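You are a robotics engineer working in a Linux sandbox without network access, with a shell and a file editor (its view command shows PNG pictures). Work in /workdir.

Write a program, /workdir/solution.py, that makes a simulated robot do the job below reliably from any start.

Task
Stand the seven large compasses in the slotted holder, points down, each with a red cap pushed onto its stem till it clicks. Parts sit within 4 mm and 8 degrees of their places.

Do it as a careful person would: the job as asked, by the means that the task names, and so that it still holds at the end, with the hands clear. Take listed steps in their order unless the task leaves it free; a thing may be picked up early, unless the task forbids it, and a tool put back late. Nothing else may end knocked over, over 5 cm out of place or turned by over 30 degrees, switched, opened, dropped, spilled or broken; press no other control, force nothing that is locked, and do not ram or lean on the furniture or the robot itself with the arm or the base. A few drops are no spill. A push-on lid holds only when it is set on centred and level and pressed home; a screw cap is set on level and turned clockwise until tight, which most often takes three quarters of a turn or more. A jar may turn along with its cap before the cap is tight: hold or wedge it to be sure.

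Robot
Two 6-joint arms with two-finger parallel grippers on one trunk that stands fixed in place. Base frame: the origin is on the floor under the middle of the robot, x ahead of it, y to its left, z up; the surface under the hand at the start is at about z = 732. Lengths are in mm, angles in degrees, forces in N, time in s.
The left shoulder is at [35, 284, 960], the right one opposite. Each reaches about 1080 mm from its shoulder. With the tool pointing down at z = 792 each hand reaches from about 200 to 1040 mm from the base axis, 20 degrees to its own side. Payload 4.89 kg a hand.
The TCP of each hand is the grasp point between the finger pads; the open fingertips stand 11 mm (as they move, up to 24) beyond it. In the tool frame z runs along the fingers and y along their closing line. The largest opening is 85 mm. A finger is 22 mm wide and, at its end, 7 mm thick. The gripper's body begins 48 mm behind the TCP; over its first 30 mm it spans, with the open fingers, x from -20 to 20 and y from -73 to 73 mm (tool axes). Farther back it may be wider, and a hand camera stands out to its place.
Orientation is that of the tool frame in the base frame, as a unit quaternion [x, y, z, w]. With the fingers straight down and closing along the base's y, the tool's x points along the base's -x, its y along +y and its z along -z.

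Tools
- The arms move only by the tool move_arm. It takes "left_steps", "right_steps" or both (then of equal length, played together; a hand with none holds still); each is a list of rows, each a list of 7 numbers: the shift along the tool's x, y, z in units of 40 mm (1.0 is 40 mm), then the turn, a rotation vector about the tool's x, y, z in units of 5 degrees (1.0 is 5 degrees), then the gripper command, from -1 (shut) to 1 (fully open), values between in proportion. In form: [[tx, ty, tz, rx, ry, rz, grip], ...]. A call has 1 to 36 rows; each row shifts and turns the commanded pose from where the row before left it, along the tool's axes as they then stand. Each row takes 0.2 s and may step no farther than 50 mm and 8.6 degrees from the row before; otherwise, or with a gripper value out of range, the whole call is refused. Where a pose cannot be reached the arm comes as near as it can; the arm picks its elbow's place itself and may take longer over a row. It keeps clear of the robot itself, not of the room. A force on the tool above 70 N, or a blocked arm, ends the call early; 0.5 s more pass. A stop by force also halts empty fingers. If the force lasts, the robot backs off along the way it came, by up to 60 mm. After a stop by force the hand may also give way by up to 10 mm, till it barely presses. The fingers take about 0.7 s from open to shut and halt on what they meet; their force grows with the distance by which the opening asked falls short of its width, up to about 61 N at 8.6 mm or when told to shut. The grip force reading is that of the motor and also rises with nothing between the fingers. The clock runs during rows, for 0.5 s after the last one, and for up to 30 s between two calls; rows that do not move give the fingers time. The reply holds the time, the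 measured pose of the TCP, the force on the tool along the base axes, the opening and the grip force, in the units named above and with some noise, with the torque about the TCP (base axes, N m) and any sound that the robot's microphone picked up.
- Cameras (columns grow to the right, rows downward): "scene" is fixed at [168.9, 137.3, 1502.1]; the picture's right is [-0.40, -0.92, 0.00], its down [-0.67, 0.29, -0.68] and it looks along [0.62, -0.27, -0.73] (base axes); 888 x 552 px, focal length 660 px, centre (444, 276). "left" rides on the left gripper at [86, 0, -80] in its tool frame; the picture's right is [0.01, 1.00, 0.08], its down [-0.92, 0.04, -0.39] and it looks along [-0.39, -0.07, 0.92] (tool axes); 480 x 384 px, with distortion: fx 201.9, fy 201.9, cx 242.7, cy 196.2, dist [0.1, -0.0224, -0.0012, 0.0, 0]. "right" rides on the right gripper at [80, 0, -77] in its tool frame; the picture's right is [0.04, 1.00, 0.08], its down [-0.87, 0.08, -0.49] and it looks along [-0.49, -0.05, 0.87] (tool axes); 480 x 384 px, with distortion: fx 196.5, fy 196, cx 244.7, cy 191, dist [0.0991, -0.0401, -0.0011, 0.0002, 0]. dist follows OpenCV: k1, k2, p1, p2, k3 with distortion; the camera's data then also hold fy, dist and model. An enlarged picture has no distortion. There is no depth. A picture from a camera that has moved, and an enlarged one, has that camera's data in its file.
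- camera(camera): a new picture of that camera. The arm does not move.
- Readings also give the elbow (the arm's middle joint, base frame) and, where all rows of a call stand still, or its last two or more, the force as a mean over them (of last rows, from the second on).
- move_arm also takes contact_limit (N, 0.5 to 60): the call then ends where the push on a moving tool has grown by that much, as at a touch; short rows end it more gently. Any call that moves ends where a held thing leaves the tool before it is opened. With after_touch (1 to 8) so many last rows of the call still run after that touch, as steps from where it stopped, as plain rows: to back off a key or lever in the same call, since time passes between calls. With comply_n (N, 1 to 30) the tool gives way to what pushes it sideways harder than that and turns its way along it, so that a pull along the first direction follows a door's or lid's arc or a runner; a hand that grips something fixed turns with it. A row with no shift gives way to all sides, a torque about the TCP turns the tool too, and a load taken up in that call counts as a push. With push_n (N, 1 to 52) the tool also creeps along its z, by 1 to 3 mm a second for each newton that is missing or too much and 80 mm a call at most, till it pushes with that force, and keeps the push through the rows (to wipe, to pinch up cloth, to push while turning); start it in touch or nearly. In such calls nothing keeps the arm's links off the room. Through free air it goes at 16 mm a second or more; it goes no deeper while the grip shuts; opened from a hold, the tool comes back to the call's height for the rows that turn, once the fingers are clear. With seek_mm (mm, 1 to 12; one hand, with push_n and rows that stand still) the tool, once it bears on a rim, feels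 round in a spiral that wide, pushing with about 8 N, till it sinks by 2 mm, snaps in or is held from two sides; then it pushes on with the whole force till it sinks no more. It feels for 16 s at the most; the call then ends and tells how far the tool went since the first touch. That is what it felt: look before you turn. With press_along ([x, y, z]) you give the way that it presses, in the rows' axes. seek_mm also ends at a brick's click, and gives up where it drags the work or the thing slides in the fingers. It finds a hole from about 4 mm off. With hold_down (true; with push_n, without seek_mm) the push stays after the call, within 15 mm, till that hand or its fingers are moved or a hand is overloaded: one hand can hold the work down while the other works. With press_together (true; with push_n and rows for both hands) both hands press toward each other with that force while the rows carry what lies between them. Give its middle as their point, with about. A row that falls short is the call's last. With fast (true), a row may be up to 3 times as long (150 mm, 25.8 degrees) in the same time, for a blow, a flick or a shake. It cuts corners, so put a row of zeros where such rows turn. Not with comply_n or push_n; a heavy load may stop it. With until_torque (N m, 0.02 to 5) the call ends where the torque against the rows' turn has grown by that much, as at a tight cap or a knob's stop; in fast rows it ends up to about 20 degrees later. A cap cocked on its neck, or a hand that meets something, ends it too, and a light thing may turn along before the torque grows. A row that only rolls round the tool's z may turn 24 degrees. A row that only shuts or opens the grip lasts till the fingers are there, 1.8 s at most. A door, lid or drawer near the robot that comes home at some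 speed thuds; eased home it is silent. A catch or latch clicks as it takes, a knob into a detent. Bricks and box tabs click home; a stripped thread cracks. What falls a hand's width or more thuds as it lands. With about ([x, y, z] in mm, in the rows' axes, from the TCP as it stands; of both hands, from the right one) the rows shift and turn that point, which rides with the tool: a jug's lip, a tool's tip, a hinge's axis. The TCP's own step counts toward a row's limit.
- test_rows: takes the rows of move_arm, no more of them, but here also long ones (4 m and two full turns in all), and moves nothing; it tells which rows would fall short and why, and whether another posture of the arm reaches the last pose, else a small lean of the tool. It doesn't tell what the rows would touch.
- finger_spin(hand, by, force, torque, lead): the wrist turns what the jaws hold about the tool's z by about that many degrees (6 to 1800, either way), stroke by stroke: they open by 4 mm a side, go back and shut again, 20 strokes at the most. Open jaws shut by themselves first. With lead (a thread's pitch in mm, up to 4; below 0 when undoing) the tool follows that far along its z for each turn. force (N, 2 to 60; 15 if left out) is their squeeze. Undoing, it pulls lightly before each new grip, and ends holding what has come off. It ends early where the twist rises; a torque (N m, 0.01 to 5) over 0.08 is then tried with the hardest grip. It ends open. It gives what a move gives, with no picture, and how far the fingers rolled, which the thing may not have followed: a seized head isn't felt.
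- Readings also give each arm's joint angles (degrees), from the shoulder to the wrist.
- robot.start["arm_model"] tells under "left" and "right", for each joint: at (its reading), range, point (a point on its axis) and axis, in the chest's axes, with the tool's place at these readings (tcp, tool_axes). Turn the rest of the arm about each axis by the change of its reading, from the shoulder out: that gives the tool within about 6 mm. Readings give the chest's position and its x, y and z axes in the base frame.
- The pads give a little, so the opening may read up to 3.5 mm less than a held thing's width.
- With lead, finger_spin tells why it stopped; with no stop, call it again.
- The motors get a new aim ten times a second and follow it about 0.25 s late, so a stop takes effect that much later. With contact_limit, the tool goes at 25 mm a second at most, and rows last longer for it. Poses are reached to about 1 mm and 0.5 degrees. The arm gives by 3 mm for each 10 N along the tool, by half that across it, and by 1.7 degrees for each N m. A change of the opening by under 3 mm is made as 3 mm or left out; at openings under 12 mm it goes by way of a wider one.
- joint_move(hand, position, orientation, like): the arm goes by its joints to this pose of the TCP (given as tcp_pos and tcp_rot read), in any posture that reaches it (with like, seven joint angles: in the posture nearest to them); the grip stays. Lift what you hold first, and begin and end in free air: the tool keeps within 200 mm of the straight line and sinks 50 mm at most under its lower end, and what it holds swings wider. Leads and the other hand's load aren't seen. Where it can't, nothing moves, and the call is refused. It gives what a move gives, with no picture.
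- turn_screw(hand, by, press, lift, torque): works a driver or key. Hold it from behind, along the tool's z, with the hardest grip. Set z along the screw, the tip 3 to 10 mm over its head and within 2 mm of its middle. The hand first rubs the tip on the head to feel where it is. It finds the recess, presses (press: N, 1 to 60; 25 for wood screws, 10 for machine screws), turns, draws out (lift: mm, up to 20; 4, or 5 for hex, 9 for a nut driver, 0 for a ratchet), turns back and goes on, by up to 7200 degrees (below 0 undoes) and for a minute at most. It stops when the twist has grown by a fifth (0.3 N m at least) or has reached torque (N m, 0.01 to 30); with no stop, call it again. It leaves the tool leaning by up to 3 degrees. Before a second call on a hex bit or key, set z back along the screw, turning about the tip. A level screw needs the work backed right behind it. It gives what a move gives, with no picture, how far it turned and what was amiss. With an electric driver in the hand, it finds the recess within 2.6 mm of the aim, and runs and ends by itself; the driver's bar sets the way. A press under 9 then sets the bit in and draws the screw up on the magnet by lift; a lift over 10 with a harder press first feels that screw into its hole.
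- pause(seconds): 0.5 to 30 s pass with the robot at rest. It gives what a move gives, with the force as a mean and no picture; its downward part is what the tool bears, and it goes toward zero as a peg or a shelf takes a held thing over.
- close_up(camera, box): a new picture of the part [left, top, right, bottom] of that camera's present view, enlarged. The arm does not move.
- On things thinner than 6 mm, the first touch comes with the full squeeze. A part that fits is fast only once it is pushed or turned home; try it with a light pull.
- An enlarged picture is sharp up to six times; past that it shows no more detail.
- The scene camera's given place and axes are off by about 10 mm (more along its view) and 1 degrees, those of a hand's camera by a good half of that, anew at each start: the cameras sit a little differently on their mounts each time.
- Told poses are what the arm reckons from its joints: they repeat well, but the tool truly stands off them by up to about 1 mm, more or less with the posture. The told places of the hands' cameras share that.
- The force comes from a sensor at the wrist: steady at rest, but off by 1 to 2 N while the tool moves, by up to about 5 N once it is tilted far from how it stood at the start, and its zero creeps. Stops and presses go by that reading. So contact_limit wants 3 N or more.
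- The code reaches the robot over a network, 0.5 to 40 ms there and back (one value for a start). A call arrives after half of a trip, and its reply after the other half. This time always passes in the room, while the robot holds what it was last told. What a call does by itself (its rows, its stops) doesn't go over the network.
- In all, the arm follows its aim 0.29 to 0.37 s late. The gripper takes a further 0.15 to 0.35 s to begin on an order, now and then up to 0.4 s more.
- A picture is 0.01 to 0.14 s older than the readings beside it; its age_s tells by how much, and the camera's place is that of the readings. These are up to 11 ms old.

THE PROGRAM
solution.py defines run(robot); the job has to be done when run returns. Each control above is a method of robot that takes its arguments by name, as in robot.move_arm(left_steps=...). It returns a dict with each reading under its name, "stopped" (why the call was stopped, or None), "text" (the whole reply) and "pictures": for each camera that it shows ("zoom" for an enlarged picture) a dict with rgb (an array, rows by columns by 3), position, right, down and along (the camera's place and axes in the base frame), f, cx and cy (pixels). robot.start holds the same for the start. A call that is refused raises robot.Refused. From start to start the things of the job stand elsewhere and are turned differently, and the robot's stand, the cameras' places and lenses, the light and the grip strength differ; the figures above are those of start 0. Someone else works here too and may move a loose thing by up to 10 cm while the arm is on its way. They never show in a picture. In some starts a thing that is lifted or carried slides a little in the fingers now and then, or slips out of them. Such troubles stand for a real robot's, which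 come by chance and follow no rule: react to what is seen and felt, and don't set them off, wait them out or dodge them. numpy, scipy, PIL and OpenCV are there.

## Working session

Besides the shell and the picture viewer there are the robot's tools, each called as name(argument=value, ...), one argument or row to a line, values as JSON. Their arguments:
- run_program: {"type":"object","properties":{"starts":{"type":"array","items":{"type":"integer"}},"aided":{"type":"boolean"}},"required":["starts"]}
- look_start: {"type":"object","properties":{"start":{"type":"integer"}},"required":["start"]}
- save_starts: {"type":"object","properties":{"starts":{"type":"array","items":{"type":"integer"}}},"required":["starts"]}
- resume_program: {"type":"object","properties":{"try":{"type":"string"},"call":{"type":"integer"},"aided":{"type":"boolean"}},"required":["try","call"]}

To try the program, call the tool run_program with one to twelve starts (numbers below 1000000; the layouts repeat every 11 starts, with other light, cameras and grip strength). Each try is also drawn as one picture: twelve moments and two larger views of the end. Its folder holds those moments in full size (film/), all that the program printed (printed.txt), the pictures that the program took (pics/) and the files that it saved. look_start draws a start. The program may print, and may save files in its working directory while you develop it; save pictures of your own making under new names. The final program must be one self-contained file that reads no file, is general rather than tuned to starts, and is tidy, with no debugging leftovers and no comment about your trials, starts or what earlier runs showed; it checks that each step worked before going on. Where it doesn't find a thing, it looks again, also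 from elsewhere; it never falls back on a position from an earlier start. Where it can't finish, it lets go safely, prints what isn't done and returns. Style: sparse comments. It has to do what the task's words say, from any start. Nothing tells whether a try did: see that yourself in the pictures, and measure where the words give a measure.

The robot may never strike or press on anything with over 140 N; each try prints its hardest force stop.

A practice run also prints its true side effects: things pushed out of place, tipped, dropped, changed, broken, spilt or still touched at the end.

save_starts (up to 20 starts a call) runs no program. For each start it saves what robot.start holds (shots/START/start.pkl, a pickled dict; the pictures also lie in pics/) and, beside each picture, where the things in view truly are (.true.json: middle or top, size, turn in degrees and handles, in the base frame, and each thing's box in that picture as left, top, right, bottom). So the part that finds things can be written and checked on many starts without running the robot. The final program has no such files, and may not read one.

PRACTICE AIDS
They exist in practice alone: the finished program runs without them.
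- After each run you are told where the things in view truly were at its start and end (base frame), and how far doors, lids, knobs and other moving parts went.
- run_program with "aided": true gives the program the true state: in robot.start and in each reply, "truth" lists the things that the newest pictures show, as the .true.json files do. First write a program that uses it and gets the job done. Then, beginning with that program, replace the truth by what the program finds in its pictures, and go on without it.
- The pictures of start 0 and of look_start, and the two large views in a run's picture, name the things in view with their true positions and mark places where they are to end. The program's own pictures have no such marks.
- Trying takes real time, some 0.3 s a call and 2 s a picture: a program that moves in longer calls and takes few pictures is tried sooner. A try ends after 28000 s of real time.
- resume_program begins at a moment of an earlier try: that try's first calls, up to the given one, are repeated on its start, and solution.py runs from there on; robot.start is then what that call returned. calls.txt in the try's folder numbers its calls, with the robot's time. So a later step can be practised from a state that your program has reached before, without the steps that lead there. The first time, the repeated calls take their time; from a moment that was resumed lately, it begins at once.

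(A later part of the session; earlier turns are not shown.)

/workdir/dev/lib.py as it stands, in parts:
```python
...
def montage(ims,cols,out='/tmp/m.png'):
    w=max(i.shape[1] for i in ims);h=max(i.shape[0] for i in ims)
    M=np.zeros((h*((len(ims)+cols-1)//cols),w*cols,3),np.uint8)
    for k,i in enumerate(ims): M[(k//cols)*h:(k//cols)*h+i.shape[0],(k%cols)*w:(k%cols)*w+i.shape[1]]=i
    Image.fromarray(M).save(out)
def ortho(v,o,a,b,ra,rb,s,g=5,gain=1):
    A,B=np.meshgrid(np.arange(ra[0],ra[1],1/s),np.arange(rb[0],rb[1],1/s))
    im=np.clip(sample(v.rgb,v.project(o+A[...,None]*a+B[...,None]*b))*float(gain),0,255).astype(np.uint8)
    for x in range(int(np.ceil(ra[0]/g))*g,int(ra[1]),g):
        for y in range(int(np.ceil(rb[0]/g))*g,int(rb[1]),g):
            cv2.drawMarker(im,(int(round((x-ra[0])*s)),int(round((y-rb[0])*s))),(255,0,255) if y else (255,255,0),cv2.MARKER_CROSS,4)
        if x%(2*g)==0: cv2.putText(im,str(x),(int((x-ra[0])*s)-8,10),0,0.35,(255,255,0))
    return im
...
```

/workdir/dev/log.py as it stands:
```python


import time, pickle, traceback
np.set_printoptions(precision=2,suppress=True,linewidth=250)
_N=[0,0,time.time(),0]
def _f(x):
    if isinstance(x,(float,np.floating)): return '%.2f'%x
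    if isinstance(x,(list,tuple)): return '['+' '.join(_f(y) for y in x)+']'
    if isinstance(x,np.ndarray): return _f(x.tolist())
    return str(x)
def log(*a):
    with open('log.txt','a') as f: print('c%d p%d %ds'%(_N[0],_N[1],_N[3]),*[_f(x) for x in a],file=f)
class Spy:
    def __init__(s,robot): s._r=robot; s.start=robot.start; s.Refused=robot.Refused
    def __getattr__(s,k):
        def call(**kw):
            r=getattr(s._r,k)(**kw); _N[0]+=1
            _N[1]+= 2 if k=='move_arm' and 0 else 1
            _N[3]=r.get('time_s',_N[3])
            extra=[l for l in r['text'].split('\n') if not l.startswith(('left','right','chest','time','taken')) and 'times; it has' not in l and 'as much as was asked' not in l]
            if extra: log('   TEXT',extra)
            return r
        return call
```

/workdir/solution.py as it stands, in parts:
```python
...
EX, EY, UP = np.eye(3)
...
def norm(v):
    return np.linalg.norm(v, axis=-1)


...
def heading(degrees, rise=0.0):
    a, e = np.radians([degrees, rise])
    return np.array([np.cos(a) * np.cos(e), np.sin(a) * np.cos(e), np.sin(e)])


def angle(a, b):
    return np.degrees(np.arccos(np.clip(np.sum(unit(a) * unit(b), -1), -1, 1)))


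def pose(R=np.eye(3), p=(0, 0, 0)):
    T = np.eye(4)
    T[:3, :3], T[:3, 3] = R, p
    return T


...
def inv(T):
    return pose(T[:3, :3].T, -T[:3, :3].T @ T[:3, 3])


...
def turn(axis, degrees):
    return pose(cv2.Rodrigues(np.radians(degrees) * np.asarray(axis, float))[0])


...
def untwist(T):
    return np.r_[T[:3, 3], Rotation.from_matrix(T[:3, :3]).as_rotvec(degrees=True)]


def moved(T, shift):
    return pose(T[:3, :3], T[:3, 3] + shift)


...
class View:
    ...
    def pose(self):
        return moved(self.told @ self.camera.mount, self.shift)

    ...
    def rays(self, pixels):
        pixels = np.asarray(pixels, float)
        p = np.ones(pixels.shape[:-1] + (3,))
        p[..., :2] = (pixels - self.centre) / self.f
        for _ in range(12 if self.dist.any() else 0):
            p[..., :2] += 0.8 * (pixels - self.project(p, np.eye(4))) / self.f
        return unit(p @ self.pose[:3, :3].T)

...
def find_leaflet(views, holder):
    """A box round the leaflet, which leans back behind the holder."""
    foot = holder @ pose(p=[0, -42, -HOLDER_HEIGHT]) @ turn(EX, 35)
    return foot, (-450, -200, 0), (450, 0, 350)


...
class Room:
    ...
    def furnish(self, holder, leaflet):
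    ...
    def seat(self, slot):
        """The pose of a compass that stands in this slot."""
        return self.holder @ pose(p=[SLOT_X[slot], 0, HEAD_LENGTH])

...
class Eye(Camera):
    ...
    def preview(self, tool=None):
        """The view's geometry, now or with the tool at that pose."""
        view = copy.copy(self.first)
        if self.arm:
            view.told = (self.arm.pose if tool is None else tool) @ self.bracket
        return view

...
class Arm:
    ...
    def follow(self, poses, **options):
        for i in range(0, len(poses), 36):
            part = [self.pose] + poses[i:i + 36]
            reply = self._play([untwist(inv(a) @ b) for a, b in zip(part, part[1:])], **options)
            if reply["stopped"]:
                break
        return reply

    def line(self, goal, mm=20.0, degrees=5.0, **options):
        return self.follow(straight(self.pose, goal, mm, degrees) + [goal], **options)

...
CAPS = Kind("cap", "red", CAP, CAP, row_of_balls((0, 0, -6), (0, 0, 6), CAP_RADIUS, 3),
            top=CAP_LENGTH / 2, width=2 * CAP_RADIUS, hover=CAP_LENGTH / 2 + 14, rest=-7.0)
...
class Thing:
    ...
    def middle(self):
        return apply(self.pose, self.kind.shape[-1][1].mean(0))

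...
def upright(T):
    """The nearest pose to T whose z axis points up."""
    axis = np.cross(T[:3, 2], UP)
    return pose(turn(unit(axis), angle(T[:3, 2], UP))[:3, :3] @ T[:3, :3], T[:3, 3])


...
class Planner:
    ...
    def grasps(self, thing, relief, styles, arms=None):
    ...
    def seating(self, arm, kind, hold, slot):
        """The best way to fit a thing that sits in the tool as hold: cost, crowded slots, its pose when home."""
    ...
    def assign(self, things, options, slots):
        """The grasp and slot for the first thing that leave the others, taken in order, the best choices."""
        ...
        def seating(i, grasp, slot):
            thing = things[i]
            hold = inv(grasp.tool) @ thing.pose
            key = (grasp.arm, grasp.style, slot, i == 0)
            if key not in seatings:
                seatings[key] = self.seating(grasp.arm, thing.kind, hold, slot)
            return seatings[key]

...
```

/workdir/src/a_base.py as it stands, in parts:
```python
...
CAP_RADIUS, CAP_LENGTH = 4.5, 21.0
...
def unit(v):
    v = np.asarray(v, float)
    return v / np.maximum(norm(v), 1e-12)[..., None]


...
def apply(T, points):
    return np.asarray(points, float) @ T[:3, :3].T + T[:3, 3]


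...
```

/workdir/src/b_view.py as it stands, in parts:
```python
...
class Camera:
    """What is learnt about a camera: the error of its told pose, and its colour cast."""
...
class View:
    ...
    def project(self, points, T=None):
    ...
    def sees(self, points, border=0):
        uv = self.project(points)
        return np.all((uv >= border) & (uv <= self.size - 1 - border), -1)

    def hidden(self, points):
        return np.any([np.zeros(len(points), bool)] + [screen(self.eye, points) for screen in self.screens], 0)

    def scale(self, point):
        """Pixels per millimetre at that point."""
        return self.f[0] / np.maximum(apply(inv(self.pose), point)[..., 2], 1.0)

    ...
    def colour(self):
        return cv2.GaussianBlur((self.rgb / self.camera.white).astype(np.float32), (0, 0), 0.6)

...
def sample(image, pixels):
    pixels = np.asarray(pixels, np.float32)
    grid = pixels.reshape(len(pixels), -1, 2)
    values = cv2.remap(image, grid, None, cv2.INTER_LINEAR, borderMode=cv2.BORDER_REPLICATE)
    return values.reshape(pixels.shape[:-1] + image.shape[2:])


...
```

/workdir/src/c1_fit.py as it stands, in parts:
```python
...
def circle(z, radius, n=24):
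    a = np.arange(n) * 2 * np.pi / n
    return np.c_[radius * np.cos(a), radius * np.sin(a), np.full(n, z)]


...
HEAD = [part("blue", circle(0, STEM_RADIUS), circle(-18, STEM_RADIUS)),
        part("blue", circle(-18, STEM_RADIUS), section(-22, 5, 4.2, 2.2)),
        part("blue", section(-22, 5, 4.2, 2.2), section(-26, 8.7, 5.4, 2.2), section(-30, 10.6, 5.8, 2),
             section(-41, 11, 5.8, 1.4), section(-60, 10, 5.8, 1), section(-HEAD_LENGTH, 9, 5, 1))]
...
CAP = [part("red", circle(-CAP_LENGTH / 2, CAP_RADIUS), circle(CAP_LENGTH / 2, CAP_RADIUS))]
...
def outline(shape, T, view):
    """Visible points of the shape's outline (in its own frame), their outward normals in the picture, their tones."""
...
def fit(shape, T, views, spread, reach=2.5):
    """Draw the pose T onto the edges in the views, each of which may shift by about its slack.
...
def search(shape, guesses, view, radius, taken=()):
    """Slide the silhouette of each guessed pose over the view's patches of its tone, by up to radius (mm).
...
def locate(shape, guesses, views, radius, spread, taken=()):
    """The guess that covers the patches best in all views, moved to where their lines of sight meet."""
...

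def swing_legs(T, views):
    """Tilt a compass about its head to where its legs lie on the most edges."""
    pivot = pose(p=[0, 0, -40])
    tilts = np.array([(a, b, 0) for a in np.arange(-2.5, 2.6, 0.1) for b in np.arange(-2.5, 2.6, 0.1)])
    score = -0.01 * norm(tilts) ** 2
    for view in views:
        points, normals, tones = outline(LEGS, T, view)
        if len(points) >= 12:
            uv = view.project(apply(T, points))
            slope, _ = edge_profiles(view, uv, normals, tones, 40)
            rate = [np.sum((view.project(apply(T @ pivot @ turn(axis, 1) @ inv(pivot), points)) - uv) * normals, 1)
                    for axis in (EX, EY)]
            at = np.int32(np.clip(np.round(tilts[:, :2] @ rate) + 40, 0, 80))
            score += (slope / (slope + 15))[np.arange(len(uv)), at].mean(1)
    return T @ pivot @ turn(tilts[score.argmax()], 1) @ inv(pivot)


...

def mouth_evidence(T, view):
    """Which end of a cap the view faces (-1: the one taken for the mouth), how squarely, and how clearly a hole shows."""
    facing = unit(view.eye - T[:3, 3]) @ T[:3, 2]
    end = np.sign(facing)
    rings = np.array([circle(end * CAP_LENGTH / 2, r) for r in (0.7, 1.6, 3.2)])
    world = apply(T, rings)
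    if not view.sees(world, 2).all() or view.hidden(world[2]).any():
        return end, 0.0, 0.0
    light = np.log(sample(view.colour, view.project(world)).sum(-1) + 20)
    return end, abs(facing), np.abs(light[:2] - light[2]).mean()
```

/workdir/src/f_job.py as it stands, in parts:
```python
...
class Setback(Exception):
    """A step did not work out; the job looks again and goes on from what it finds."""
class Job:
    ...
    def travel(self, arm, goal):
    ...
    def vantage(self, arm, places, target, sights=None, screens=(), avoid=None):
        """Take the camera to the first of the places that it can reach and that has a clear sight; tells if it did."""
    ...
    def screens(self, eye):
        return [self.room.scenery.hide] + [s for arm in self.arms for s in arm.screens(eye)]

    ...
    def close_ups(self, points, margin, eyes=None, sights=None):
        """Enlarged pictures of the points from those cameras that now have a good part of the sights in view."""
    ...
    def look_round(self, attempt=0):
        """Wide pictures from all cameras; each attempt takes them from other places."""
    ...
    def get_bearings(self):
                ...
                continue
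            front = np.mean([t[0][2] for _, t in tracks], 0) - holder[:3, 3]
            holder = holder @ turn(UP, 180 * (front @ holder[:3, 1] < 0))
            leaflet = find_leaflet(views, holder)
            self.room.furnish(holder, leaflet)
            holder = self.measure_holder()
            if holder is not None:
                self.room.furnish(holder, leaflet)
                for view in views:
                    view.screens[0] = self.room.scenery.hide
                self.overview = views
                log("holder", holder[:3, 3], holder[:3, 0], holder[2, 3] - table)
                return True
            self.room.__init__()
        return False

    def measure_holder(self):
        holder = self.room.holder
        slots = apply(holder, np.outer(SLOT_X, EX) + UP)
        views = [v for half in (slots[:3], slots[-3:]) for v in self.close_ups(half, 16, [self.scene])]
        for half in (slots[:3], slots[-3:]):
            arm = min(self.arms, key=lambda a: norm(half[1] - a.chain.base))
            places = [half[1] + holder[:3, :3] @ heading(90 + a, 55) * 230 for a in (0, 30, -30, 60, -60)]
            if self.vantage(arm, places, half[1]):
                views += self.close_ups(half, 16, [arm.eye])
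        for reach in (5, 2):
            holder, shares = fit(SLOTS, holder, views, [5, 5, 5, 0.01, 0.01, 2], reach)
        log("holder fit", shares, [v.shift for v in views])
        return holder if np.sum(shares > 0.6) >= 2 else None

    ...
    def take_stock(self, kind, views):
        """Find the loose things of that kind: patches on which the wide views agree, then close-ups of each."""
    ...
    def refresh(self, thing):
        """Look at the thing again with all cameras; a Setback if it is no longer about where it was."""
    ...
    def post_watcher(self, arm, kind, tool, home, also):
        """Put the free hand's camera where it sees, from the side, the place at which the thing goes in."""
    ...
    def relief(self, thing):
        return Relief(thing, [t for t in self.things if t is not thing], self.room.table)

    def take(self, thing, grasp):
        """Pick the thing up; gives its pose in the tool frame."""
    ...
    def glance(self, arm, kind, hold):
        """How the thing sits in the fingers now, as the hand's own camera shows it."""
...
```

run_program(
  starts=[0,1,2,4],
)

```text
start 0: the program ran to its end; ended at 136 s after 94 calls; force stops 0; side effects: none; picture: runs/009_start0/film.png
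truly, at the start (base frame, mm): large compass middle [988.0, -44.0, 750.0], turned 174.0 degrees; large compass middle [948.0, -63.0, 750.0], turned -7.0 degrees; large compass middle [888.0, -60.0, 750.0], turned -171.0 degrees; large compass middle [851.0, -52.0, 750.0], turned 178.0 degrees; large compass middle [818.0, -48.0, 750.0], turned -11.0 degrees; large compass middle [773.0, -36.0, 750.0], turned 173.0 degrees; large compass middle [726.0, -48.0, 750.0], turned 177.0 degrees; red cap middle [659.0, -26.0, 736.0], turned 152.0 degrees; red cap middle [776.0, -215.0, 736.0], turned 75.0 degrees; red cap middle [449.0, -103.0, 736.0], turned -83.0 degrees; red cap middle [575.0, -223.0, 736.0], turned 111.0 degrees; red cap middle [755.0, -254.0, 742.0], turned -48.0 degrees; red cap middle [513.0, -122.0, 742.0], turned 51.0 degrees; red cap middle [431.0, -282.0, 736.0], turned 93.0 degrees; leaflet middle [752.0, -470.0, 855.0], turned -174.0 degrees; peg board middle [579.0, -106.0, 737.0], turned 167.0 degrees
truly, at the end (base frame, mm): large compass middle [988.0, -44.0, 750.0], turned 174.0 degrees; large compass middle [948.0, -63.0, 750.0], turned -7.0 degrees; large compass middle [888.0, -60.0, 750.0], turned -171.0 degrees; large compass middle [851.0, -52.0, 750.0], turned 178.0 degrees; large compass middle [818.0, -48.0, 750.0], turned -11.0 degrees; large compass middle [773.0, -36.0, 750.0], turned 173.0 degrees; large compass middle [726.0, -48.0, 750.0], turned 177.0 degrees; red cap middle [659.0, -26.0, 736.0], turned 152.0 degrees; red cap middle [776.0, -215.0, 736.0], turned 75.0 degrees; red cap middle [449.0, -103.0, 736.0], turned -83.0 degrees; red cap middle [575.0, -223.0, 736.0], turned 111.0 degrees; red cap middle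 [755.0, -254.0, 742.0], turned -48.0 degrees; red cap middle [513.0, -122.0, 742.0], turned 51.0 degrees; red cap middle [431.0, -282.0, 736.0], turned 93.0 degrees; peg board middle [579.0, -106.0, 737.0], turned 167.0 degrees; pencil leg middle [723.0, -21.0, 750.0], turned to -0.0 degrees (shut 0.0, open 60.0)
truly, parts that move: pencil leg turns from 0 (shut) to 60 (open) degrees: -0 at the start, -0 to -0 on the way, -0 at the end; pencil leg turns from 0 (shut) to 60 (open) degrees: 0 at the start, 0 to 0 on the way, 0 at the end; pencil leg turns from 0 (shut) to 60 (open) degrees: -0 at the start, -0 to -0 on the way, -0 at the end; pencil leg turns from 0 (shut) to 60 (open) degrees: -0 at the start, -0 to -0 on the way, -0 at the end; pencil leg turns from 0 (shut) to 60 (open) degrees: -0 at the start, -0 to -0 on the way, -0 at the end

start 1: the program ran to its end; ended at 145 s after 81 calls; force stops 0; side effects: none; picture: runs/009_start1/film.png
truly, at the start (base frame, mm): large compass middle [727.0, 326.0, 740.0], turned -79.0 degrees; large compass middle [740.0, 264.0, 740.0], turned 99.0 degrees; large compass middle [727.0, 225.0, 740.0], turned -85.0 degrees; large compass middle [727.0, 187.0, 740.0], turned -99.0 degrees; large compass middle [728.0, 148.0, 740.0], turned 77.0 degrees; large compass middle [695.0, 100.0, 740.0], turned -86.0 degrees; large compass middle [724.0, 58.0, 740.0], turned -98.0 degrees; red cap middle [665.0, -270.0, 725.0], turned -99.0 degrees; red cap middle [791.0, -315.0, 725.0], turned -69.0 degrees; red cap middle [669.0, -156.0, 725.0], turned -34.0 degrees; red cap middle [828.0, -76.0, 725.0], turned 54.0 degrees; red cap middle [773.0, -242.0, 731.0], turned 44.0 degrees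; red cap middle [752.0, -17.0, 725.0], turned -117.0 degrees; red cap middle [690.0, -117.0, 731.0], turned 90.0 degrees; pencil leg middle [702.0, 317.0, 740.0], turned to 0.0 degrees (shut 0.0, open 60.0); pencil leg middle [713.0, 265.0, 740.0], turned to 0.0 degrees (shut 0.0, open 60.0)
truly, at the end (base frame, mm): large compass middle [727.0, 326.0, 740.0], turned -79.0 degrees; large compass middle [740.0, 264.0, 740.0], turned 99.0 degrees; large compass middle [727.0, 225.0, 740.0], turned -85.0 degrees; large compass middle [727.0, 187.0, 740.0], turned -99.0 degrees; large compass middle [728.0, 148.0, 740.0], turned 77.0 degrees; large compass middle [695.0, 100.0, 740.0], turned -86.0 degrees; large compass middle [724.0, 58.0, 740.0], turned -98.0 degrees; red cap middle [665.0, -270.0, 725.0], turned -99.0 degrees; red cap middle [791.0, -315.0, 725.0], turned -69.0 degrees; red cap middle [669.0, -156.0, 725.0], turned -34.0 degrees; red cap middle [828.0, -76.0, 725.0], turned 54.0 degrees; red cap middle [773.0, -242.0, 731.0], turned 44.0 degrees; red cap middle [752.0, -17.0, 725.0], turned -117.0 degrees; red cap middle [690.0, -117.0, 731.0], turned 90.0 degrees; leaflet middle [1076.0, -9.0, 863.0], turned -95.0 degrees; pencil leg middle [703.0, 158.0, 740.0], turned to 0.0 degrees (shut 0.0, open 60.0)
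truly, parts that move: pencil leg turns from 0 (shut) to 60 (open) degrees: 0 at the start, 0 to 0 on the way, 0 at the end; pencil leg turns from 0 (shut) to 60 (open) degrees: 0 at the start, 0 to 0 on the way, 0 at the end; pencil leg turns from 0 (shut) to 60 (open) degrees: 0 at the start, 0 to 0 on the way, 0 at the end; pencil leg turns from 0 (shut) to 60 (open) degrees: 0 at the start, 0 to 0 on the way, 0 at the end; pencil leg turns from 0 (shut) to 60 (open) degrees: 0 at the start, 0 to 0 on the way, 0 at the end; pencil leg turns from 0 (shut) to 60 (open) degrees: 0 at the start, 0 to 0 on the way, 0 at the end; pencil leg turns from 0 (shut) to 60 (open) degrees: 0 at the start, 0 to 0 on the way, 0 at the end; pencil leg turns from 0 (shut) to 60 (open) degrees: 0 at the start, 0 to 0 on the way, 0 at the end

start 2: the program ran to its end; ended at 123 s after 87 calls; force stops 0; side effects: none; picture: runs/009_start2/film.png
truly, at the start (base frame, mm): large compass middle [1015.0, -58.0, 757.0], turned 175.0 degrees; large compass middle [984.0, -39.0, 757.0], turned -17.0 degrees; large compass middle [935.0, -41.0, 757.0], turned 164.0 degrees; large compass middle [899.0, -28.0, 757.0], turned 167.0 degrees; large compass middle [867.0, -9.0, 757.0], turned -20.0 degrees; large compass middle [827.0, 4.0, 757.0], turned 163.0 degrees; large compass middle [788.0, 17.0, 757.0], turned 161.0 degrees; red cap middle [617.0, -81.0, 741.0], turned 130.0 degrees; red cap middle [511.0, -251.0, 741.0], turned -8.0 degrees; red cap middle [703.0, -142.0, 741.0], turned -97.0 degrees; red cap middle [523.0, -20.0, 741.0], turned -27.0 degrees; red cap middle [699.0, -122.0, 741.0], turned 131.0 degrees; red cap middle [590.0, -132.0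, 741.0], turned 97.0 degrees; red cap middle [650.0, -119.0, 741.0], turned -58.0 degrees; leaflet middle [865.0, -353.0, 876.0], turned -180.0 degrees; peg board middle [641.0, 38.0, 742.0], turned 21.0 degrees
truly, at the end (base frame, mm): large compass middle [1015.0, -58.0, 757.0], turned 175.0 degrees; large compass middle [984.0, -39.0, 757.0], turned -17.0 degrees; large compass middle [935.0, -41.0, 757.0], turned 164.0 degrees; large compass middle [899.0, -28.0, 757.0], turned 167.0 degrees; large compass middle [867.0, -9.0, 757.0], turned -20.0 degrees; large compass middle [827.0, 4.0, 757.0], turned 163.0 degrees; large compass middle [788.0, 17.0, 757.0], turned 161.0 degrees; red cap middle [617.0, -81.0, 741.0], turned 130.0 degrees; red cap middle [511.0, -251.0, 741.0], turned -8.0 degrees; red cap middle [703.0, -142.0, 741.0], turned -97.0 degrees; red cap middle [523.0, -20.0, 741.0], turned -27.0 degrees; red cap middle [699.0, -122.0, 741.0], turned 131.0 degrees; red cap middle [590.0, -132.0, 741.0], turned 97.0 degrees; red cap middle [650.0, -119.0, 741.0], turned -58.0 degrees; peg board middle [641.0, 38.0, 742.0], turned 21.0 degrees; pencil leg middle [793.0, 44.0, 757.0], turned to -0.0 degrees (shut 0.0, open 60.0)
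truly, parts that move: pencil leg turns from 0 (shut) to 60 (open) degrees: -0 at the start, -0 to -0 on the way, -0 at the end; pencil leg turns from 0 (shut) to 60 (open) degrees: -0 at the start, -0 to -0 on the way, -0 at the end; pencil leg turns from 0 (shut) to 60 (open) degrees: -0 at the start, -0 to -0 on the way, -0 at the end

start 4: the program ran to its end; ended at 153 s after 80 calls; force stops 0; side effects: none; picture: runs/009_start4/film.png
truly, at the start (base frame, mm): large compass middle [1023.0, -137.0, 756.0], turned -178.0 degrees; large compass middle [987.0, -117.0, 759.0], turned -2.0 degrees; large compass middle [951.0, -124.0, 759.0], turned 171.0 degrees; large compass middle [901.0, -115.0, 759.0], turned 179.0 degrees; large compass middle [851.0, -123.0, 759.0], turned 5.0 degrees; large compass middle [815.0, -114.0, 759.0], turned 180.0 degrees; large compass middle [768.0, -91.0, 759.0], turned -178.0 degrees; red cap middle [674.0, -37.0, 743.0], turned 9.0 degrees; red cap middle [613.0, -57.0, 743.0], turned -130.0 degrees; red cap middle [694.0, -91.0, 743.0], turned 1.0 degrees; red cap middle [527.0, -51.0, 743.0], turned 50.0 degrees; red cap middle [629.0, -257.0, 747.0], turned 122.0 degrees; red cap middle [532.0, -97.0, 743.0], turned 107.0 degrees; red cap middle [523.0, -344.0, 743.0], turned 127.0 degrees; leaflet middle [770.0, -456.0, 863.0], turned 179.0 degrees; pencil leg middle [763.0, -65.0, 759.0], turned to 0.0 degrees (shut 0.0, open 60.0)
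truly, at the end (base frame, mm): large compass middle [1023.0, -137.0, 756.0], turned -178.0 degrees; large compass middle [987.0, -117.0, 759.0], turned -2.0 degrees; large compass middle [951.0, -124.0, 759.0], turned 171.0 degrees; large compass middle [901.0, -115.0, 759.0], turned 179.0 degrees; large compass middle [851.0, -123.0, 759.0], turned 5.0 degrees; large compass middle [815.0, -114.0, 759.0], turned 180.0 degrees; large compass middle [768.0, -91.0, 759.0], turned -178.0 degrees; red cap middle [674.0, -37.0, 743.0], turned 9.0 degrees; red cap middle [613.0, -57.0, 743.0], turned -130.0 degrees; red cap middle [694.0, -91.0, 743.0], turned 1.0 degrees; red cap middle [527.0, -51.0, 743.0], turned 50.0 degrees; red cap middle [629.0, -257.0, 747.0], turned 122.0 degrees; red cap middle [532.0, -97.0, 743.0], turned 107.0 degrees; pencil leg middle [852.0, -95.0, 759.0], turned to 0.0 degrees (shut 0.0, open 60.0); pencil leg middle [810.0, -87.0, 759.0], turned to 0.0 degrees (shut 0.0, open 60.0); pencil leg middle [897.0, -89.0, 759.0], turned to 0.0 degrees (shut 0.0, open 60.0)
truly, parts that move: pencil leg turns from 0 (shut) to 60 (open) degrees: 0 at the start, 0 to 0 on the way, 0 at the end; pencil leg turns from 0 (shut) to 60 (open) degrees: 0 at the start, 0 to 0 on the way, 0 at the end; pencil leg turns from 0 (shut) to 60 (open) degrees: 0 at the start, 0 to 0 on the way, 0 at the end; pencil leg turns from 0 (shut) to 60 (open) degrees: 0 at the start, 0 to 0 on the way, 0 at the end; pencil leg turns from 0 (shut) to 60 (open) degrees: 0 at the start, 0 to 0 on the way, 0 at the end
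```

```bash
cd /workdir && for d in runs/009* runs/01[012]*; do echo $d; grep -v settle $d/log.txt; done
```

```text
runs/009_start0
c24 p24 40s cal 731.24 15 0.29 [[-0.54 8.52 -10.21 -0.24 0.24 -0.05] [-7.35 1.34 -6.08 0.45 0.15 -0.62] [0.44 -3.30 6.06 0.18 -0.61 0.02]]
c30 p30 50s holder fit [1.00 0.99 1.00 1.00] [[-0.94 -0.19 0.47] [-0.74 -0.15 0.70] [0.74 0.31 -0.61] [0.96 0.04 -0.56]]
c30 p30 50s holder [729.71 -282.38 837.47] [1.00 0.02 -0.00] 106.23
c68 p68 71s stock cap [[777.00 -216.00 735.00] [660.00 -26.00 735.00] [575.00 -222.00 736.00] [450.00 -103.00 735.00] [514.00 -122.00 742.00] [432.00 -282.00 736.00] [756.00 -255.00 741.00]]
c70 p70 74s mouth 0 1 right [0.76 0.78 0.93 0.94] [[1.00 0.90 0.11]]
c72 p72 79s mouth 0 -1 right [0.93 0.87 0.80 0.82] [[-1.00 0.41 0.60]]
c74 p74 83s mouth 1 1 right [0.90 0.97 0.64 0.98] [[1.00 0.91 0.32]]
c76 p76 90s mouth 1 -1 right [0.75 0.79 0.96 0.91] [[-1.00 0.91 1.08]]
c78 p78 95s mouth 2 1 right [0.80 0.75 1.00 0.92] [[1.00 0.90 0.18]]
c80 p80 97s mouth 3 1 right [0.79 0.96 0.98 0.95] [[1.00 0.90 0.91]]
c82 p82 105s mouth 3 -1 right [0.69 0.79 0.76 0.89] [[-1.00 0.68 0.19]]
c84 p84 109s mouth 4 1 right [0.86 0.72 0.94 0.87] [[1.00 0.90 0.09]]
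c86 p86 114s mouth 4 -1 right [0.81 0.78 0.89 1.00] [[-1.00 0.90 1.06]]
c88 p88 119s mouth 5 1 right [0.78 0.66 0.99] [[1.00 0.90 0.13]]
c90 p90 124s mouth 5 -1 right [0.75 0.64 0.87] [[-1.00 0.60 0.70]]
c92 p92 129s mouth 6 1 right [0.93 0.61 0.96] [[1.00 0.89 0.09]]
c94 p94 135s mouth 6 -1 right [0.96 0.79 0.90] [[-1.00 0.69 0.83]]
c94 p94 135s real 100.10
runs/009_start1
c24 p24 39s cal 720.80 14 0.28 [[6.05 -4.12 -4.85 0.85 -0.30 0.26] [2.44 -0.56 1.64 0.31 0.13 0.43] [-1.77 5.48 -5.64 0.18 -0.32 -0.39]]
c30 p30 54s holder fit [1.00 1.00 1.00 0.99] [[0.46 -0.47 -0.61] [0.52 -0.49 -0.37] [-0.28 0.37 0.67] [-0.68 0.58 0.30]]
c30 p30 54s holder [899.69 -8.21 828.11] [0.03 1.00 0.00] 107.32
c53 p53 73s stock cap [[689.00 -117.00 729.00] [829.00 -76.00 724.00] [752.00 -17.00 724.00] [775.00 -243.00 727.00] [665.00 -272.00 721.00] [669.00 -156.00 724.00] [792.00 -315.00 724.00]]
c55 p55 78s mouth 0 1 right [0.68 0.90 0.81] [[1.00 0.90 0.13]]
c57 p57 84s mouth 0 -1 right [0.88 0.80 0.78] [[-1.00 0.89 1.05]]
c59 p59 87s mouth 1 1 left [0.94 0.98 0.89] [[1.00 0.75 0.04]]
c61 p61 92s mouth 1 -1 right [0.75 0.99 0.99] [[-1.00 0.90 0.97]]
c63 p63 98s mouth 2 1 right [0.79 0.75 0.81] [[1.00 0.70 0.73]]
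c65 p65 104s mouth 2 -1 right [0.95 0.92 0.89] [[-1.00 0.90 0.23]]
c67 p67 110s mouth 3 1 right [0.81 0.81 0.92] [[1.00 0.79 0.19]]
c69 p69 116s mouth 3 -1 right [0.85 0.86 0.01] [[-1.00 0.85 0.12]]
c71 p71 122s mouth 4 1 right [0.83 0.94 0.96] [[1.00 0.90 0.11]]
c73 p73 128s mouth 4 -1 right [0.86 0.97 0.41] [[-1.00 0.83 0.25]]
c75 p75 132s mouth 5 1 right [0.80 0.93 0.85] [[1.00 0.91 0.33]]
c77 p77 137s mouth 5 -1 right [0.71 0.69 1.00] [[-1.00 0.90 0.90]]
c79 p79 139s mouth 6 1 right [0.81 1.00 0.99] [[1.00 0.90 0.85]]
c81 p81 145s mouth 6 -1 right [0.68 1.00 0.78] [[-1.00 0.90 0.26]]
c81 p81 145s real 99.44
runs/009_start2
c24 p24 39s cal 735.76 12 0.35 [[0.55 6.68 13.51 1.00 0.18 1.08] [-2.41 0.92 -4.95 0.02 -0.03 0.15] [4.12 -2.45 2.50 -0.20 0.28 0.06]]
c30 p30 51s holder fit [0.99 1.00 1.00 1.00] [[-0.65 -0.57 0.26] [-0.71 -0.60 0.27] [0.33 0.38 -0.28] [1.02 0.77 -0.28]]
c30 p30 51s holder [755.07 -190.93 843.60] [0.99 0.11 -0.00] 107.85
c60 p60 51s stock cap [[702.00 -143.00 738.00] [698.00 -122.00 739.00] [617.00 -82.00 739.00] [590.00 -133.00 740.00] [522.00 -20.00 739.00] [649.00 -119.00 740.00] [511.00 -252.00 739.00]]
c63 p63 63s mouth 0 1 right [0.79 0.83 0.86 0.96] [[1.00 0.80 0.19]]
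c65 p65 69s mouth 0 -1 right [0.77 0.81 0.89 0.62] [[-1.00 0.84 0.28]]
c67 p67 72s mouth 1 1 right [0.69 0.83 1.00 0.87] [[1.00 0.90 0.18]]
c69 p69 78s mouth 1 -1 right [0.89 0.84 0.81 0.95] [[-1.00 0.65 0.72]]
c71 p71 83s mouth 2 1 right [0.81 1.00 0.93] [[1.00 0.90 0.17]]
c73 p73 87s mouth 2 -1 right [0.73 0.82 0.85] [[-1.00 0.74 0.67]]
c75 p75 91s mouth 3 1 right [0.73 1.00 0.93] [[1.00 0.90 0.11]]
c77 p77 94s mouth 4 1 right [0.75 0.93 1.00] [[1.00 0.90 0.91]]
c79 p79 99s mouth 4 -1 right [0.79 0.95 0.97] [[-1.00 0.88 0.25]]
c81 p81 103s mouth 5 1 right [0.75 0.92 1.00 1.00] [[1.00 0.90 0.80]]
c83 p83 107s mouth 5 -1 right [0.81 0.96 0.84 0.96] [[-1.00 0.63 0.30]]
c85 p85 115s mouth 6 1 right [0.78 0.81 1.00] [[1.00 0.90 0.86]]
c87 p87 123s mouth 6 -1 right [0.83 0.92 0.99] [[-1.00 0.87 0.21]]
c87 p87 123s real 89.89
runs/009_start4
c24 p24 41s cal 738.95 13 0.30 [[0.45 6.82 22.34 -0.77 0.08 -0.10] [-3.59 0.45 13.79 0.54 -0.23 -0.14] [-2.59 1.04 0.03 0.46 -0.60 0.03]]
c30 p30 53s holder fit [nan nan nan nan] [[-0.20 0.26 0.11] [0.09 0.27 0.13] [-0.20 -0.72 -0.23] [0.31 0.19 0.00]]
c47 p47 81s cal 739.01 13 0.30 [[1.40 7.21 22.07 -0.75 0.02 -0.10] [-2.92 0.04 13.81 0.49 -0.30 -0.19] [-2.57 1.14 0.05 0.47 -0.61 0.04]]
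c53 p53 95s holder fit [nan nan nan nan] [[-0.28 0.26 0.07] [-0.01 0.24 0.05] [-0.06 -0.49 -0.20] [0.36 -0.01 0.09]]
c74 p74 132s cal 738.78 15 0.31 [[0.39 7.04 22.41 -0.77 0.09 -0.11] [-3.05 0.28 13.85 0.53 -0.29 -0.17] [-2.31 0.71 0.14 0.44 -0.65 0.03]]
c80 p80 152s holder fit [nan nan nan nan] [[-0.24 0.20 0.18] [0.08 0.13 0.12] [-0.20 -0.50 -0.25] [0.36 0.17 -0.04]]
c80 p80 152s Traceback (most recent call last):
  File "solution.py", line 1584, in run
    job.take_stock(CAPS,job.overview)
    ~~~~~~~~~~~~~~^^^^^^^^^^^^^^^^^^^
  File "solution.py", line 1350, in take_stock
    for point in agreed_spots(views, kind.tone, self.room):
                 ~~~~~~~~~~~~^^^^^^^^^^^^^^^^^^^^^^^^^^^^^
  File "solution.py", line 434, in agreed_spots
    votes = np.array([sample(m, v.project(grid)) * v.sees(grid) for v, m in zip(views, masks)]).reshape(len(views), -1)
ValueError: cannot reshape array of size 0 into shape (0,newaxis)

c80 p80 152s real 119.84
runs/01[012]*grep: runs/01[012]*/log.txt: No such file or directory
```

```bash
cd /workdir && cat > /tmp/mo.py <<'E'
exec(open('/workdir/dev/lib.py').read())
def mk(n,w,rgb,P,f,c):
    cam=Camera(n);cam.white=w
    return View(cam,dict(rgb=rgb,right=P[:3,0],down=P[:3,1],along=P[:3,2],position=P[:3,3],f=f[0],fy=f[1],cx=c[0]+.5,cy=c[1]+.5))
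if __name__=='__main__':
  ims=[]
  for s in sys.argv[2:]:
    for T,vs,tag,i in pickle.load(open(f'/workdir/runs/009_start{s}/mouth.pkl','rb')):
        if tag!=sys.argv[1]: continue
        for d in vs:
            v=mk(*d); e=mouth_evidence(T,v)
            if e[1]<0.25: continue
            uv=v.project(T[:3,3]); k=v.scale(T[:3,3])/5.5
            im=cv2.warpAffine(v.rgb,np.array([[k,0,uv[0]-75*k],[0,k,uv[1]-75*k]]),(150,150),flags=cv2.INTER_CUBIC|cv2.WARP_INVERSE_MAP)
            im=np.clip(im*1.4,0,255).astype(np.uint8)
            for p in v.project(apply(T,circle(e[0]*10.5,4.5,12))):
                x,y=np.round((p-uv)/k+75).astype(int)
                if 0<=x<150 and 0<=y<150: im[y,x]=(0,255,0)
            cv2.putText(im,f'{s}.{i}{d[0][0]} {e[0]:+.0f} {e[1]:.2f} {e[2]:.2f}',(2,11),0,0.38,(255,255,0))
            ims.append(im)
  montage(ims,8)
E
python3 /tmp/mo.py end 0 1 2
```

```text
(no output)
```

View /tmp/m.png

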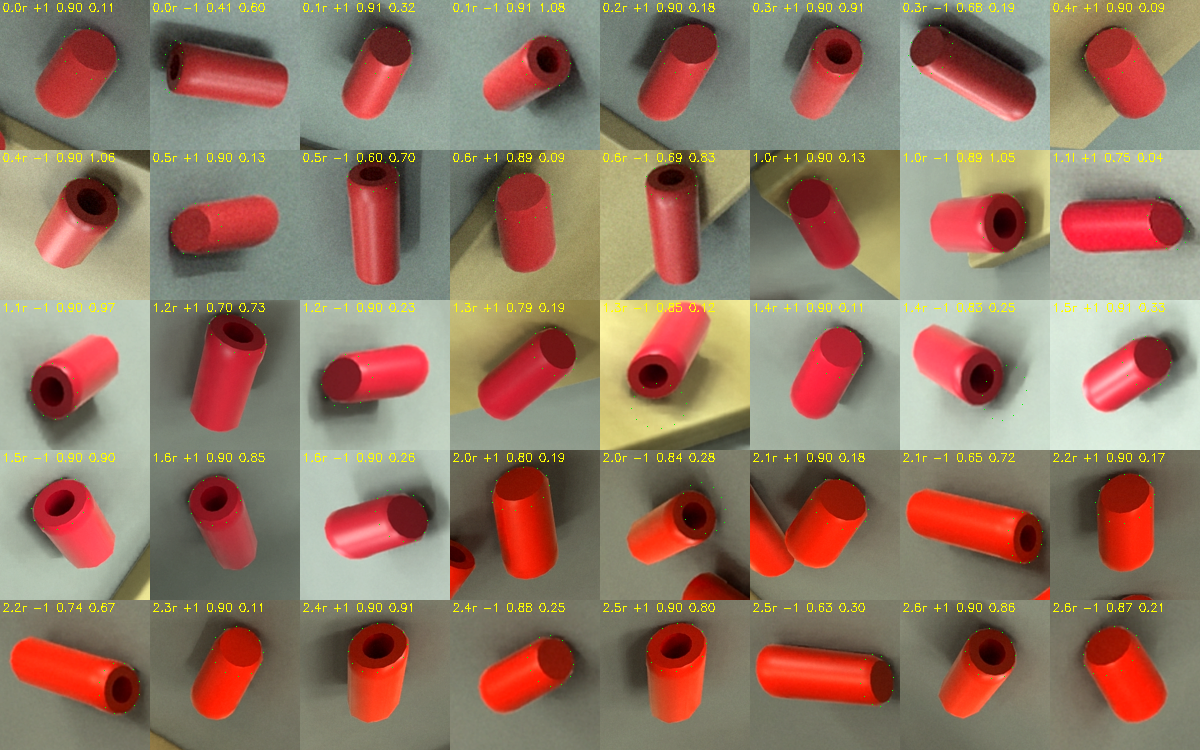

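```bash
cd /workdir && python3 - <<'E'
p='src/c1_fit.py'; s=open(p).read()
s=s[:s.index('def mouth_evidence')]+'''def mouth_evidence(T, view):
    """Which end of a cap the view faces (-1: the one taken for the mouth), how squarely, and how dark a hole it shows."""
    facing = unit(view.eye - T[:3, 3]) @ T[:3, 2]
    end = np.sign(facing)
    rings = apply(T, [circle(end * CAP_LENGTH / 2, r) for r in (1.0, 3.4)])
    if not view.sees(rings, 2).all() or view.hidden(rings[1]).any():
        return end, 0.0, 0.0
    shifts = np.array(list(itertools.product(np.linspace(-1.2, 1.2, 9), repeat=2))) * view.scale(T[:3, 3])
    light = np.log(sample(view.colour[..., 0], view.project(rings) + shifts[:, None, None]) + 10)
    return end, abs(facing), np.max(np.percentile(light[:, 1], 12, axis=1) - light[:, 0].mean(1))
'''
open(p,'w').write(s)
E
python3 /tmp/mo.py stock 0 1 2; cp /tmp/m.png /tmp/m2.png;  python3 /tmp/mo.py end 0 1 2
```

```text
(no output)
```

View /tmp/m2.png

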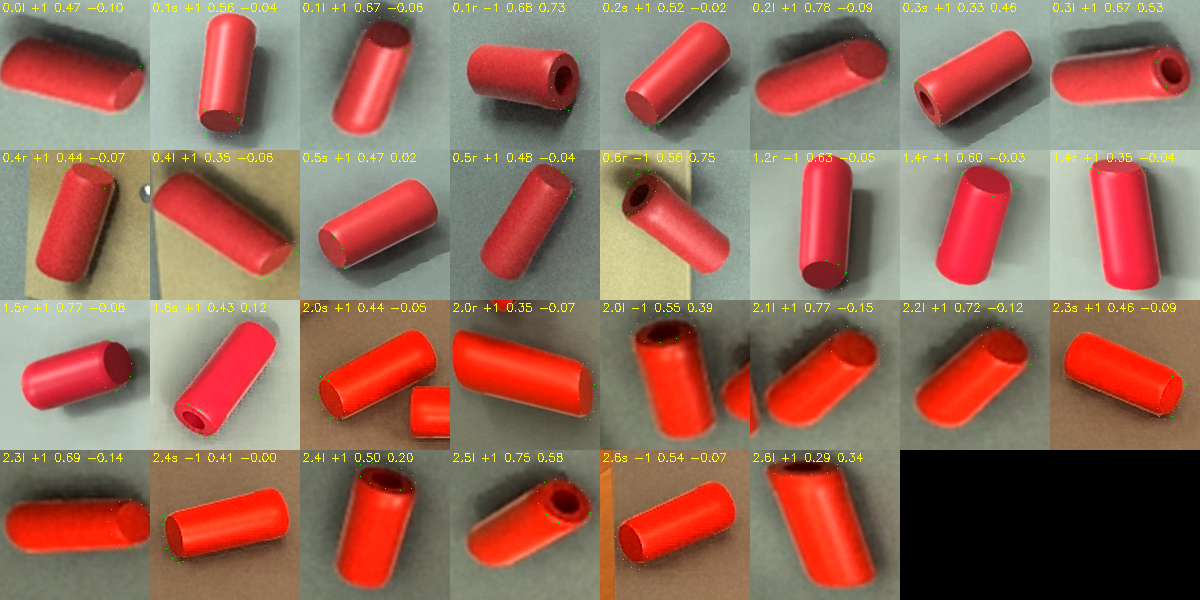

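```bash
cd /workdir && cat > /tmp/mo2.py <<'E'
__name__='x'
exec(open('/tmp/mo.py').read())
out=[];ims=[]
for s in '012':
    for T,vs,tag,i in pickle.load(open(f'/workdir/runs/009_start{s}/mouth.pkl','rb')):
        if tag!='end': continue
        for d in vs:
            v=mk(*d)
            T2,sc=locate(CAP,[T],[v],8,[5,5,5]); T2,sh=fit(CAP,T2,[v],[3,3,3,2,3,.01])
            e=mouth_evidence(T2,v); out.append((round(e[2],2),round(e[1],2),round(sh[0],2)))
            if e[1]<0.72:
                T2,sh=fit(CAP,T,[v],[.3,.3,.3,2,3,.01])
                z=T2[:3,2]*(-e[0] if e[2]>.3 else e[0]); b=unit(np.cross(z,v.eye-T2[:3,3]))
                ims.append(ortho(v,T2[:3,3],z,b,(-17,17),(-7,7),11,g=2,gain=1.4))
print(sorted([tuple(map(float,o)) for o in out])); montage(ims,3)
E
python3 /tmp/mo2.py
```

```text
[(-0.07999999821186066, 0.9, 0.84), (-0.07000000029802322, 0.9, 0.93), (-0.05999999865889549, 0.81, 0.96), (-0.05000000074505806, 0.63, 0.98), (-0.05000000074505806, 0.75, 0.91), (-0.05000000074505806, 0.87, 0.97), (-0.05000000074505806, 0.87, 1.0), (-0.05000000074505806, 0.9, 0.87), (-0.05000000074505806, 0.91, 0.92), (-0.03999999910593033, 0.7, 0.92), (-0.03999999910593033, 0.9, 0.86), (-0.03999999910593033, 0.9, 0.96), (-0.03999999910593033, 0.91, 0.95), (-0.029999999329447746, 0.9, 0.94), (-0.029999999329447746, 0.9, 0.97), (-0.019999999552965164, 0.89, 0.96), (-0.019999999552965164, 0.9, 0.95), (-0.009999999776482582, 0.78, 0.94), (-0.009999999776482582, 0.89, 0.94), (-0.009999999776482582, 0.9, 0.97), (-0.0, 0.9, 0.92), (0.41999998688697815, 0.44, 0.93), (0.5, 0.63, 0.97), (0.5, 0.7, 0.98), (0.5199999809265137, 0.74, 0.91), (0.5699999928474426, 0.66, 0.99), (0.6499999761581421, 0.7, 0.9), (0.8199999928474426, 0.91, 0.99), (0.8299999833106995, 0.9, 1.0), (0.8899999856948853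, 0.91, 1.0), (0.9100000262260437, 0.9, 1.0), (0.9399999976158142, 0.89, 1.0), (0.9599999785423279, 0.9, 1.0), (0.9700000286102295, 0.9, 0.99), (0.9700000286102295, 0.9, 1.0), (1.0199999809265137, 0.9, 0.95), (1.0299999713897705, 0.9, 1.0), (1.0399999618530273, 0.9, 0.94), (1.0499999523162842, 0.91, 1.0), (1.059999942779541, 0.9, 1.0)]
```

View /tmp/m.png

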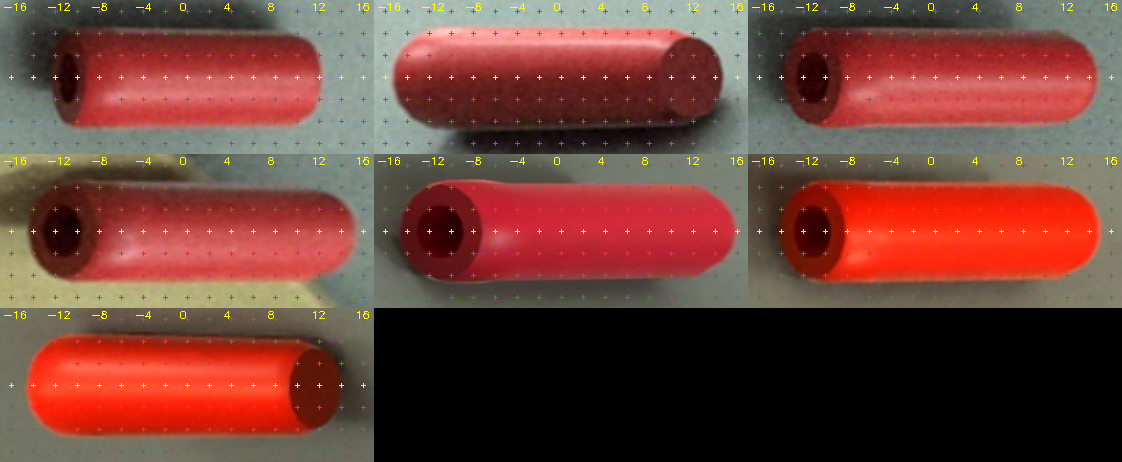

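```bash
cd /workdir && python3 - <<'E'
p='src/c1_fit.py'; s=open(p).read()
s=s.replace('''def swing_legs(T, views):''','''def anchor(shape, T, view, radius):
    """Shift the view so that the shape at T lies on its patch; gives how well it covers it."""
    (score,), (pixel,) = search(shape, [T], view, radius)
    ray, to = view.rays(pixel), apply(T, shape[-1][1].mean(0)) - view.eye
    view.shift = view.shift + (to - ray * (ray @ to)) * (score > 0.3)
    return score


def swing_legs(T, views):''')
open(p,'w').write(s)
p='src/f_job.py'; s=open(p).read()
s=s.replace('''        for reach in (5, 2):
            holder, shares''','''        for view in views:
            view.screens = view.screens[1:]
        for reach in (5, 2):
            holder, shares''')
s+='''
    # ---- caps

    def read_mouth(self, cap):
        """Turn the cap's pose so that its mouth is toward -z, if its last pictures tell which end is open."""
        for view in cap.views:
            T, (share,) = fit(CAP, cap.pose, [view], [1, 1, 1, 1, 1, 0.01], 1.5)
            end, facing, hole = mouth_evidence(T, view)
            if share > 0.7 and (hole > 0.25 and facing > 0.3 or hole < 0.06 and facing > 0.55):
                cap.mouth -= end * (2 if hole > 0.25 else -1)
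        if cap.mouth < 0:
            cap.pose, cap.mouth = cap.pose @ turn(EX, 180), -cap.mouth
        return cap.mouth > 0

    def find_mouth(self, cap):
        """Look into the cap's ends from ever other places till it is clear which of them is open."""
        tried = []
        for arm in sorted(self.arms, key=lambda a: norm(cap.middle - a.chain.base)) * 2:
            if cap.mouth or self.read_mouth(cap):
                return
            ways = [heading(a, e) for a in range(0, 360, 15) for e in (35, 45, 55, 75)]
            ways = [w for w in ways if abs(w @ cap.pose[:3, 2]) > 0.5 and all(angle(w, t) > 25 for t in tried)]
            places = [cap.middle + w * d for w in ways for d in (200, 270, 340)]
            eye = arm.eye.preview().eye
            places.sort(key=lambda p: norm(p - eye) + norm(p - cap.middle) - 2500 * min(0.75, abs(unit(p - cap.middle) @ cap.pose[:3, 2])))
            if self.vantage(arm, places, cap.middle, cap.ends + 2 * UP):
                tried.append(arm.eye.preview().eye - cap.middle)
                self.refresh(cap)
        if not self.read_mouth(cap):
            raise Setback("a cap's open end can't be seen")

    def sight_cap(self, arm, hold, slot):
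        """The poses of the held cap and of the compass below it, from cameras that are each set on its stem."""
        T, stem = arm.pose @ hold, self.room.seat(slot)
        sights = [*apply(stem, np.outer([-14, -3], UP)), apply(T, -CAP_LENGTH / 2 * UP)]
        views = self.close_ups([apply(stem, -36 * UP), T[:3, 3]], 9, sights=sights)
        found = [anchor(HEAD[:2], stem, view, 6) for view in views]
        stem, stems = fit(HEAD, stem, views, [0.01, 0.01, 0.01, 1, 1, 4], 1.5)
        stem, stems = fit(HEAD[:1], stem, views, [0.01] * 6, 0.7)
        views = [v for v, share in zip(views, stems) if share > 0.5]
        for view in views:
            view.slack = 0.02
        T, scores = locate(CAP, [T], views, 6, [4, 4, 4])
        T, shares = fit(CAP, T, views, [3, 3, 3, 6, 6, 0.01])
        log("  sight", [v.camera.name[0] for v in views], found, stems, scores, shares, untwist(inv(arm.pose @ hold) @ T), "stem", untwist(inv(self.room.seat(slot)) @ stem)[3:])
        keep(views, [(HEAD, stem), (CAP, T)])
        return T, stem

    def next_cap(self):
        caps = [t for t in self.things if t.kind is CAPS]
        styles = [(lean, roll, None) for lean in (0, 12, 25, 38, 48) for roll in range(-36, 37, 12)]
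        slots = list(np.flatnonzero(self.room.filled & ~self.capped))
        options = {cap: self.planner.grasps(cap, self.relief(cap), styles) for cap in caps}
        log("options", [(c.middle.round(), len(o), o and o[0].cost) for c, o in options.items()])
        caps = sorted((c for c in caps if options[c]), key=lambda c: options[c][0].cost)
        for _ in caps:
            grasp, slot = self.planner.assign(caps, [options[c] for c in caps], slots)
            if grasp:
                return caps[0], grasp, slot
            caps = caps[1:] + caps[:1]
        raise Setback("no cap can be taken")
'''
open(p,'w').write(s)
E
cat >> dev/log.py <<'E'
_K=[0]
def keep(views,items):
    from PIL import Image
    ims=[]
    for v in views:
        im=np.clip(v.rgb*1.3,0,255).astype(np.uint8)
        for shape,T in items:
            p,n,t=outline(shape,T,v)
            for x,y in np.round(v.project(apply(T,p))).astype(int): im[y,x]=(0,255,0)
        if im.shape[0]!=384:
            im=im[84:468,204:684] if v.f[0]>3500 else cv2.resize(im,(618,384),interpolation=cv2.INTER_AREA)[:,69:549]
        ims.append(im)
    if ims: Image.fromarray(np.hstack(ims)).save('k%04d.jpg'%_N[0],quality=90)
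def restore(robot,shot,fn):
    now=dict(robot.start); robot=Spy(robot)
    robot.start=pickle.load(open(f'/workdir/shots/{shot}/start.pkl','rb'))
    job=Job(robot); job.arms[0].readings.update(now)
    ms,holder=pickle.load(open(fn,'rb'))[:2]
    for e,(m,w) in zip(job.eyes,ms): e.mount,e.white=m,w
    job.room.furnish(holder,find_leaflet([],holder))
    for a in job.arms: a.opening=0 if a.width<11 else min(a.width,85)
    return job
E
cat > dev/exp5.py <<'E'
def run(robot):
    job=restore(robot,0,'/workdir/runs/008_start0/cal.pkl')
    job.room.filled[:]=True; job.room.litter=18
    try:
        job.travel(job.arms[1],job.arms[1].home)
        job.take_stock(CAPS,job.look_round())
        for c in job.things: job.find_mouth(c); log('mouth',c.middle,c.pose[:3,2],c.mouth)
        thing,grasp,slot=job.next_cap()
        arm=grasp.arm
        hold=inv(grasp.tool)@thing.pose
        cost,_,home=job.planner.seating(arm,CAPS,hold,slot)
        log("PLAN", thing.middle, grasp.arm.name, grasp.style, grasp.cost, cost, "slot", slot)
        job.post_watcher(arm,CAPS,home@inv(hold),home,[grasp.tool])
        hold=job.take(thing,grasp)
        job.glance(arm,CAPS,hold)
        job.travel(arm,moved(home,(CAPS.hover-CAPS.rest)*UP)@inv(hold))
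        for i in range(6):
            T,stem=job.sight_cap(arm,hold,slot); hold=inv(arm.pose)@T
            log('off',apply(inv(stem),apply(T,-10.5*UP)),angle(T[:3,2],UP))
            goal=pose(upright(T)[:3,:3],stem[:3,3]+13*UP)@inv(hold)
            if i<5: arm.line(goal,4,2); log('   miss',untwist(inv(goal)@arm.pose))
        pickle.dump((arm.name,hold,slot),open('hold.pkl','wb'))
        log('HOVER')
        p0=arm.pose; f0=np.array(job.robot.pause(seconds=1)[arm.name+'_wrist_force'])
        for k in range(1,40):
            r=arm.follow([moved(p0,-k*.8*UP)]*4)
            log(k*.8,arm.pose[:3,3]-p0[:3,3],arm.force-f0,arm.width)
            if k%5==0: job.sight_cap(arm,hold,slot)
            if norm(arm.force-f0)>30: break
        job.sight_cap(arm,hold,slot)
    except Exception: log(traceback.format_exc())
    log('real',time.time()-_N[2])
E
cat src/*.py dev/log.py dev/exp5.py > solution.py
```

```text
(no output)
```

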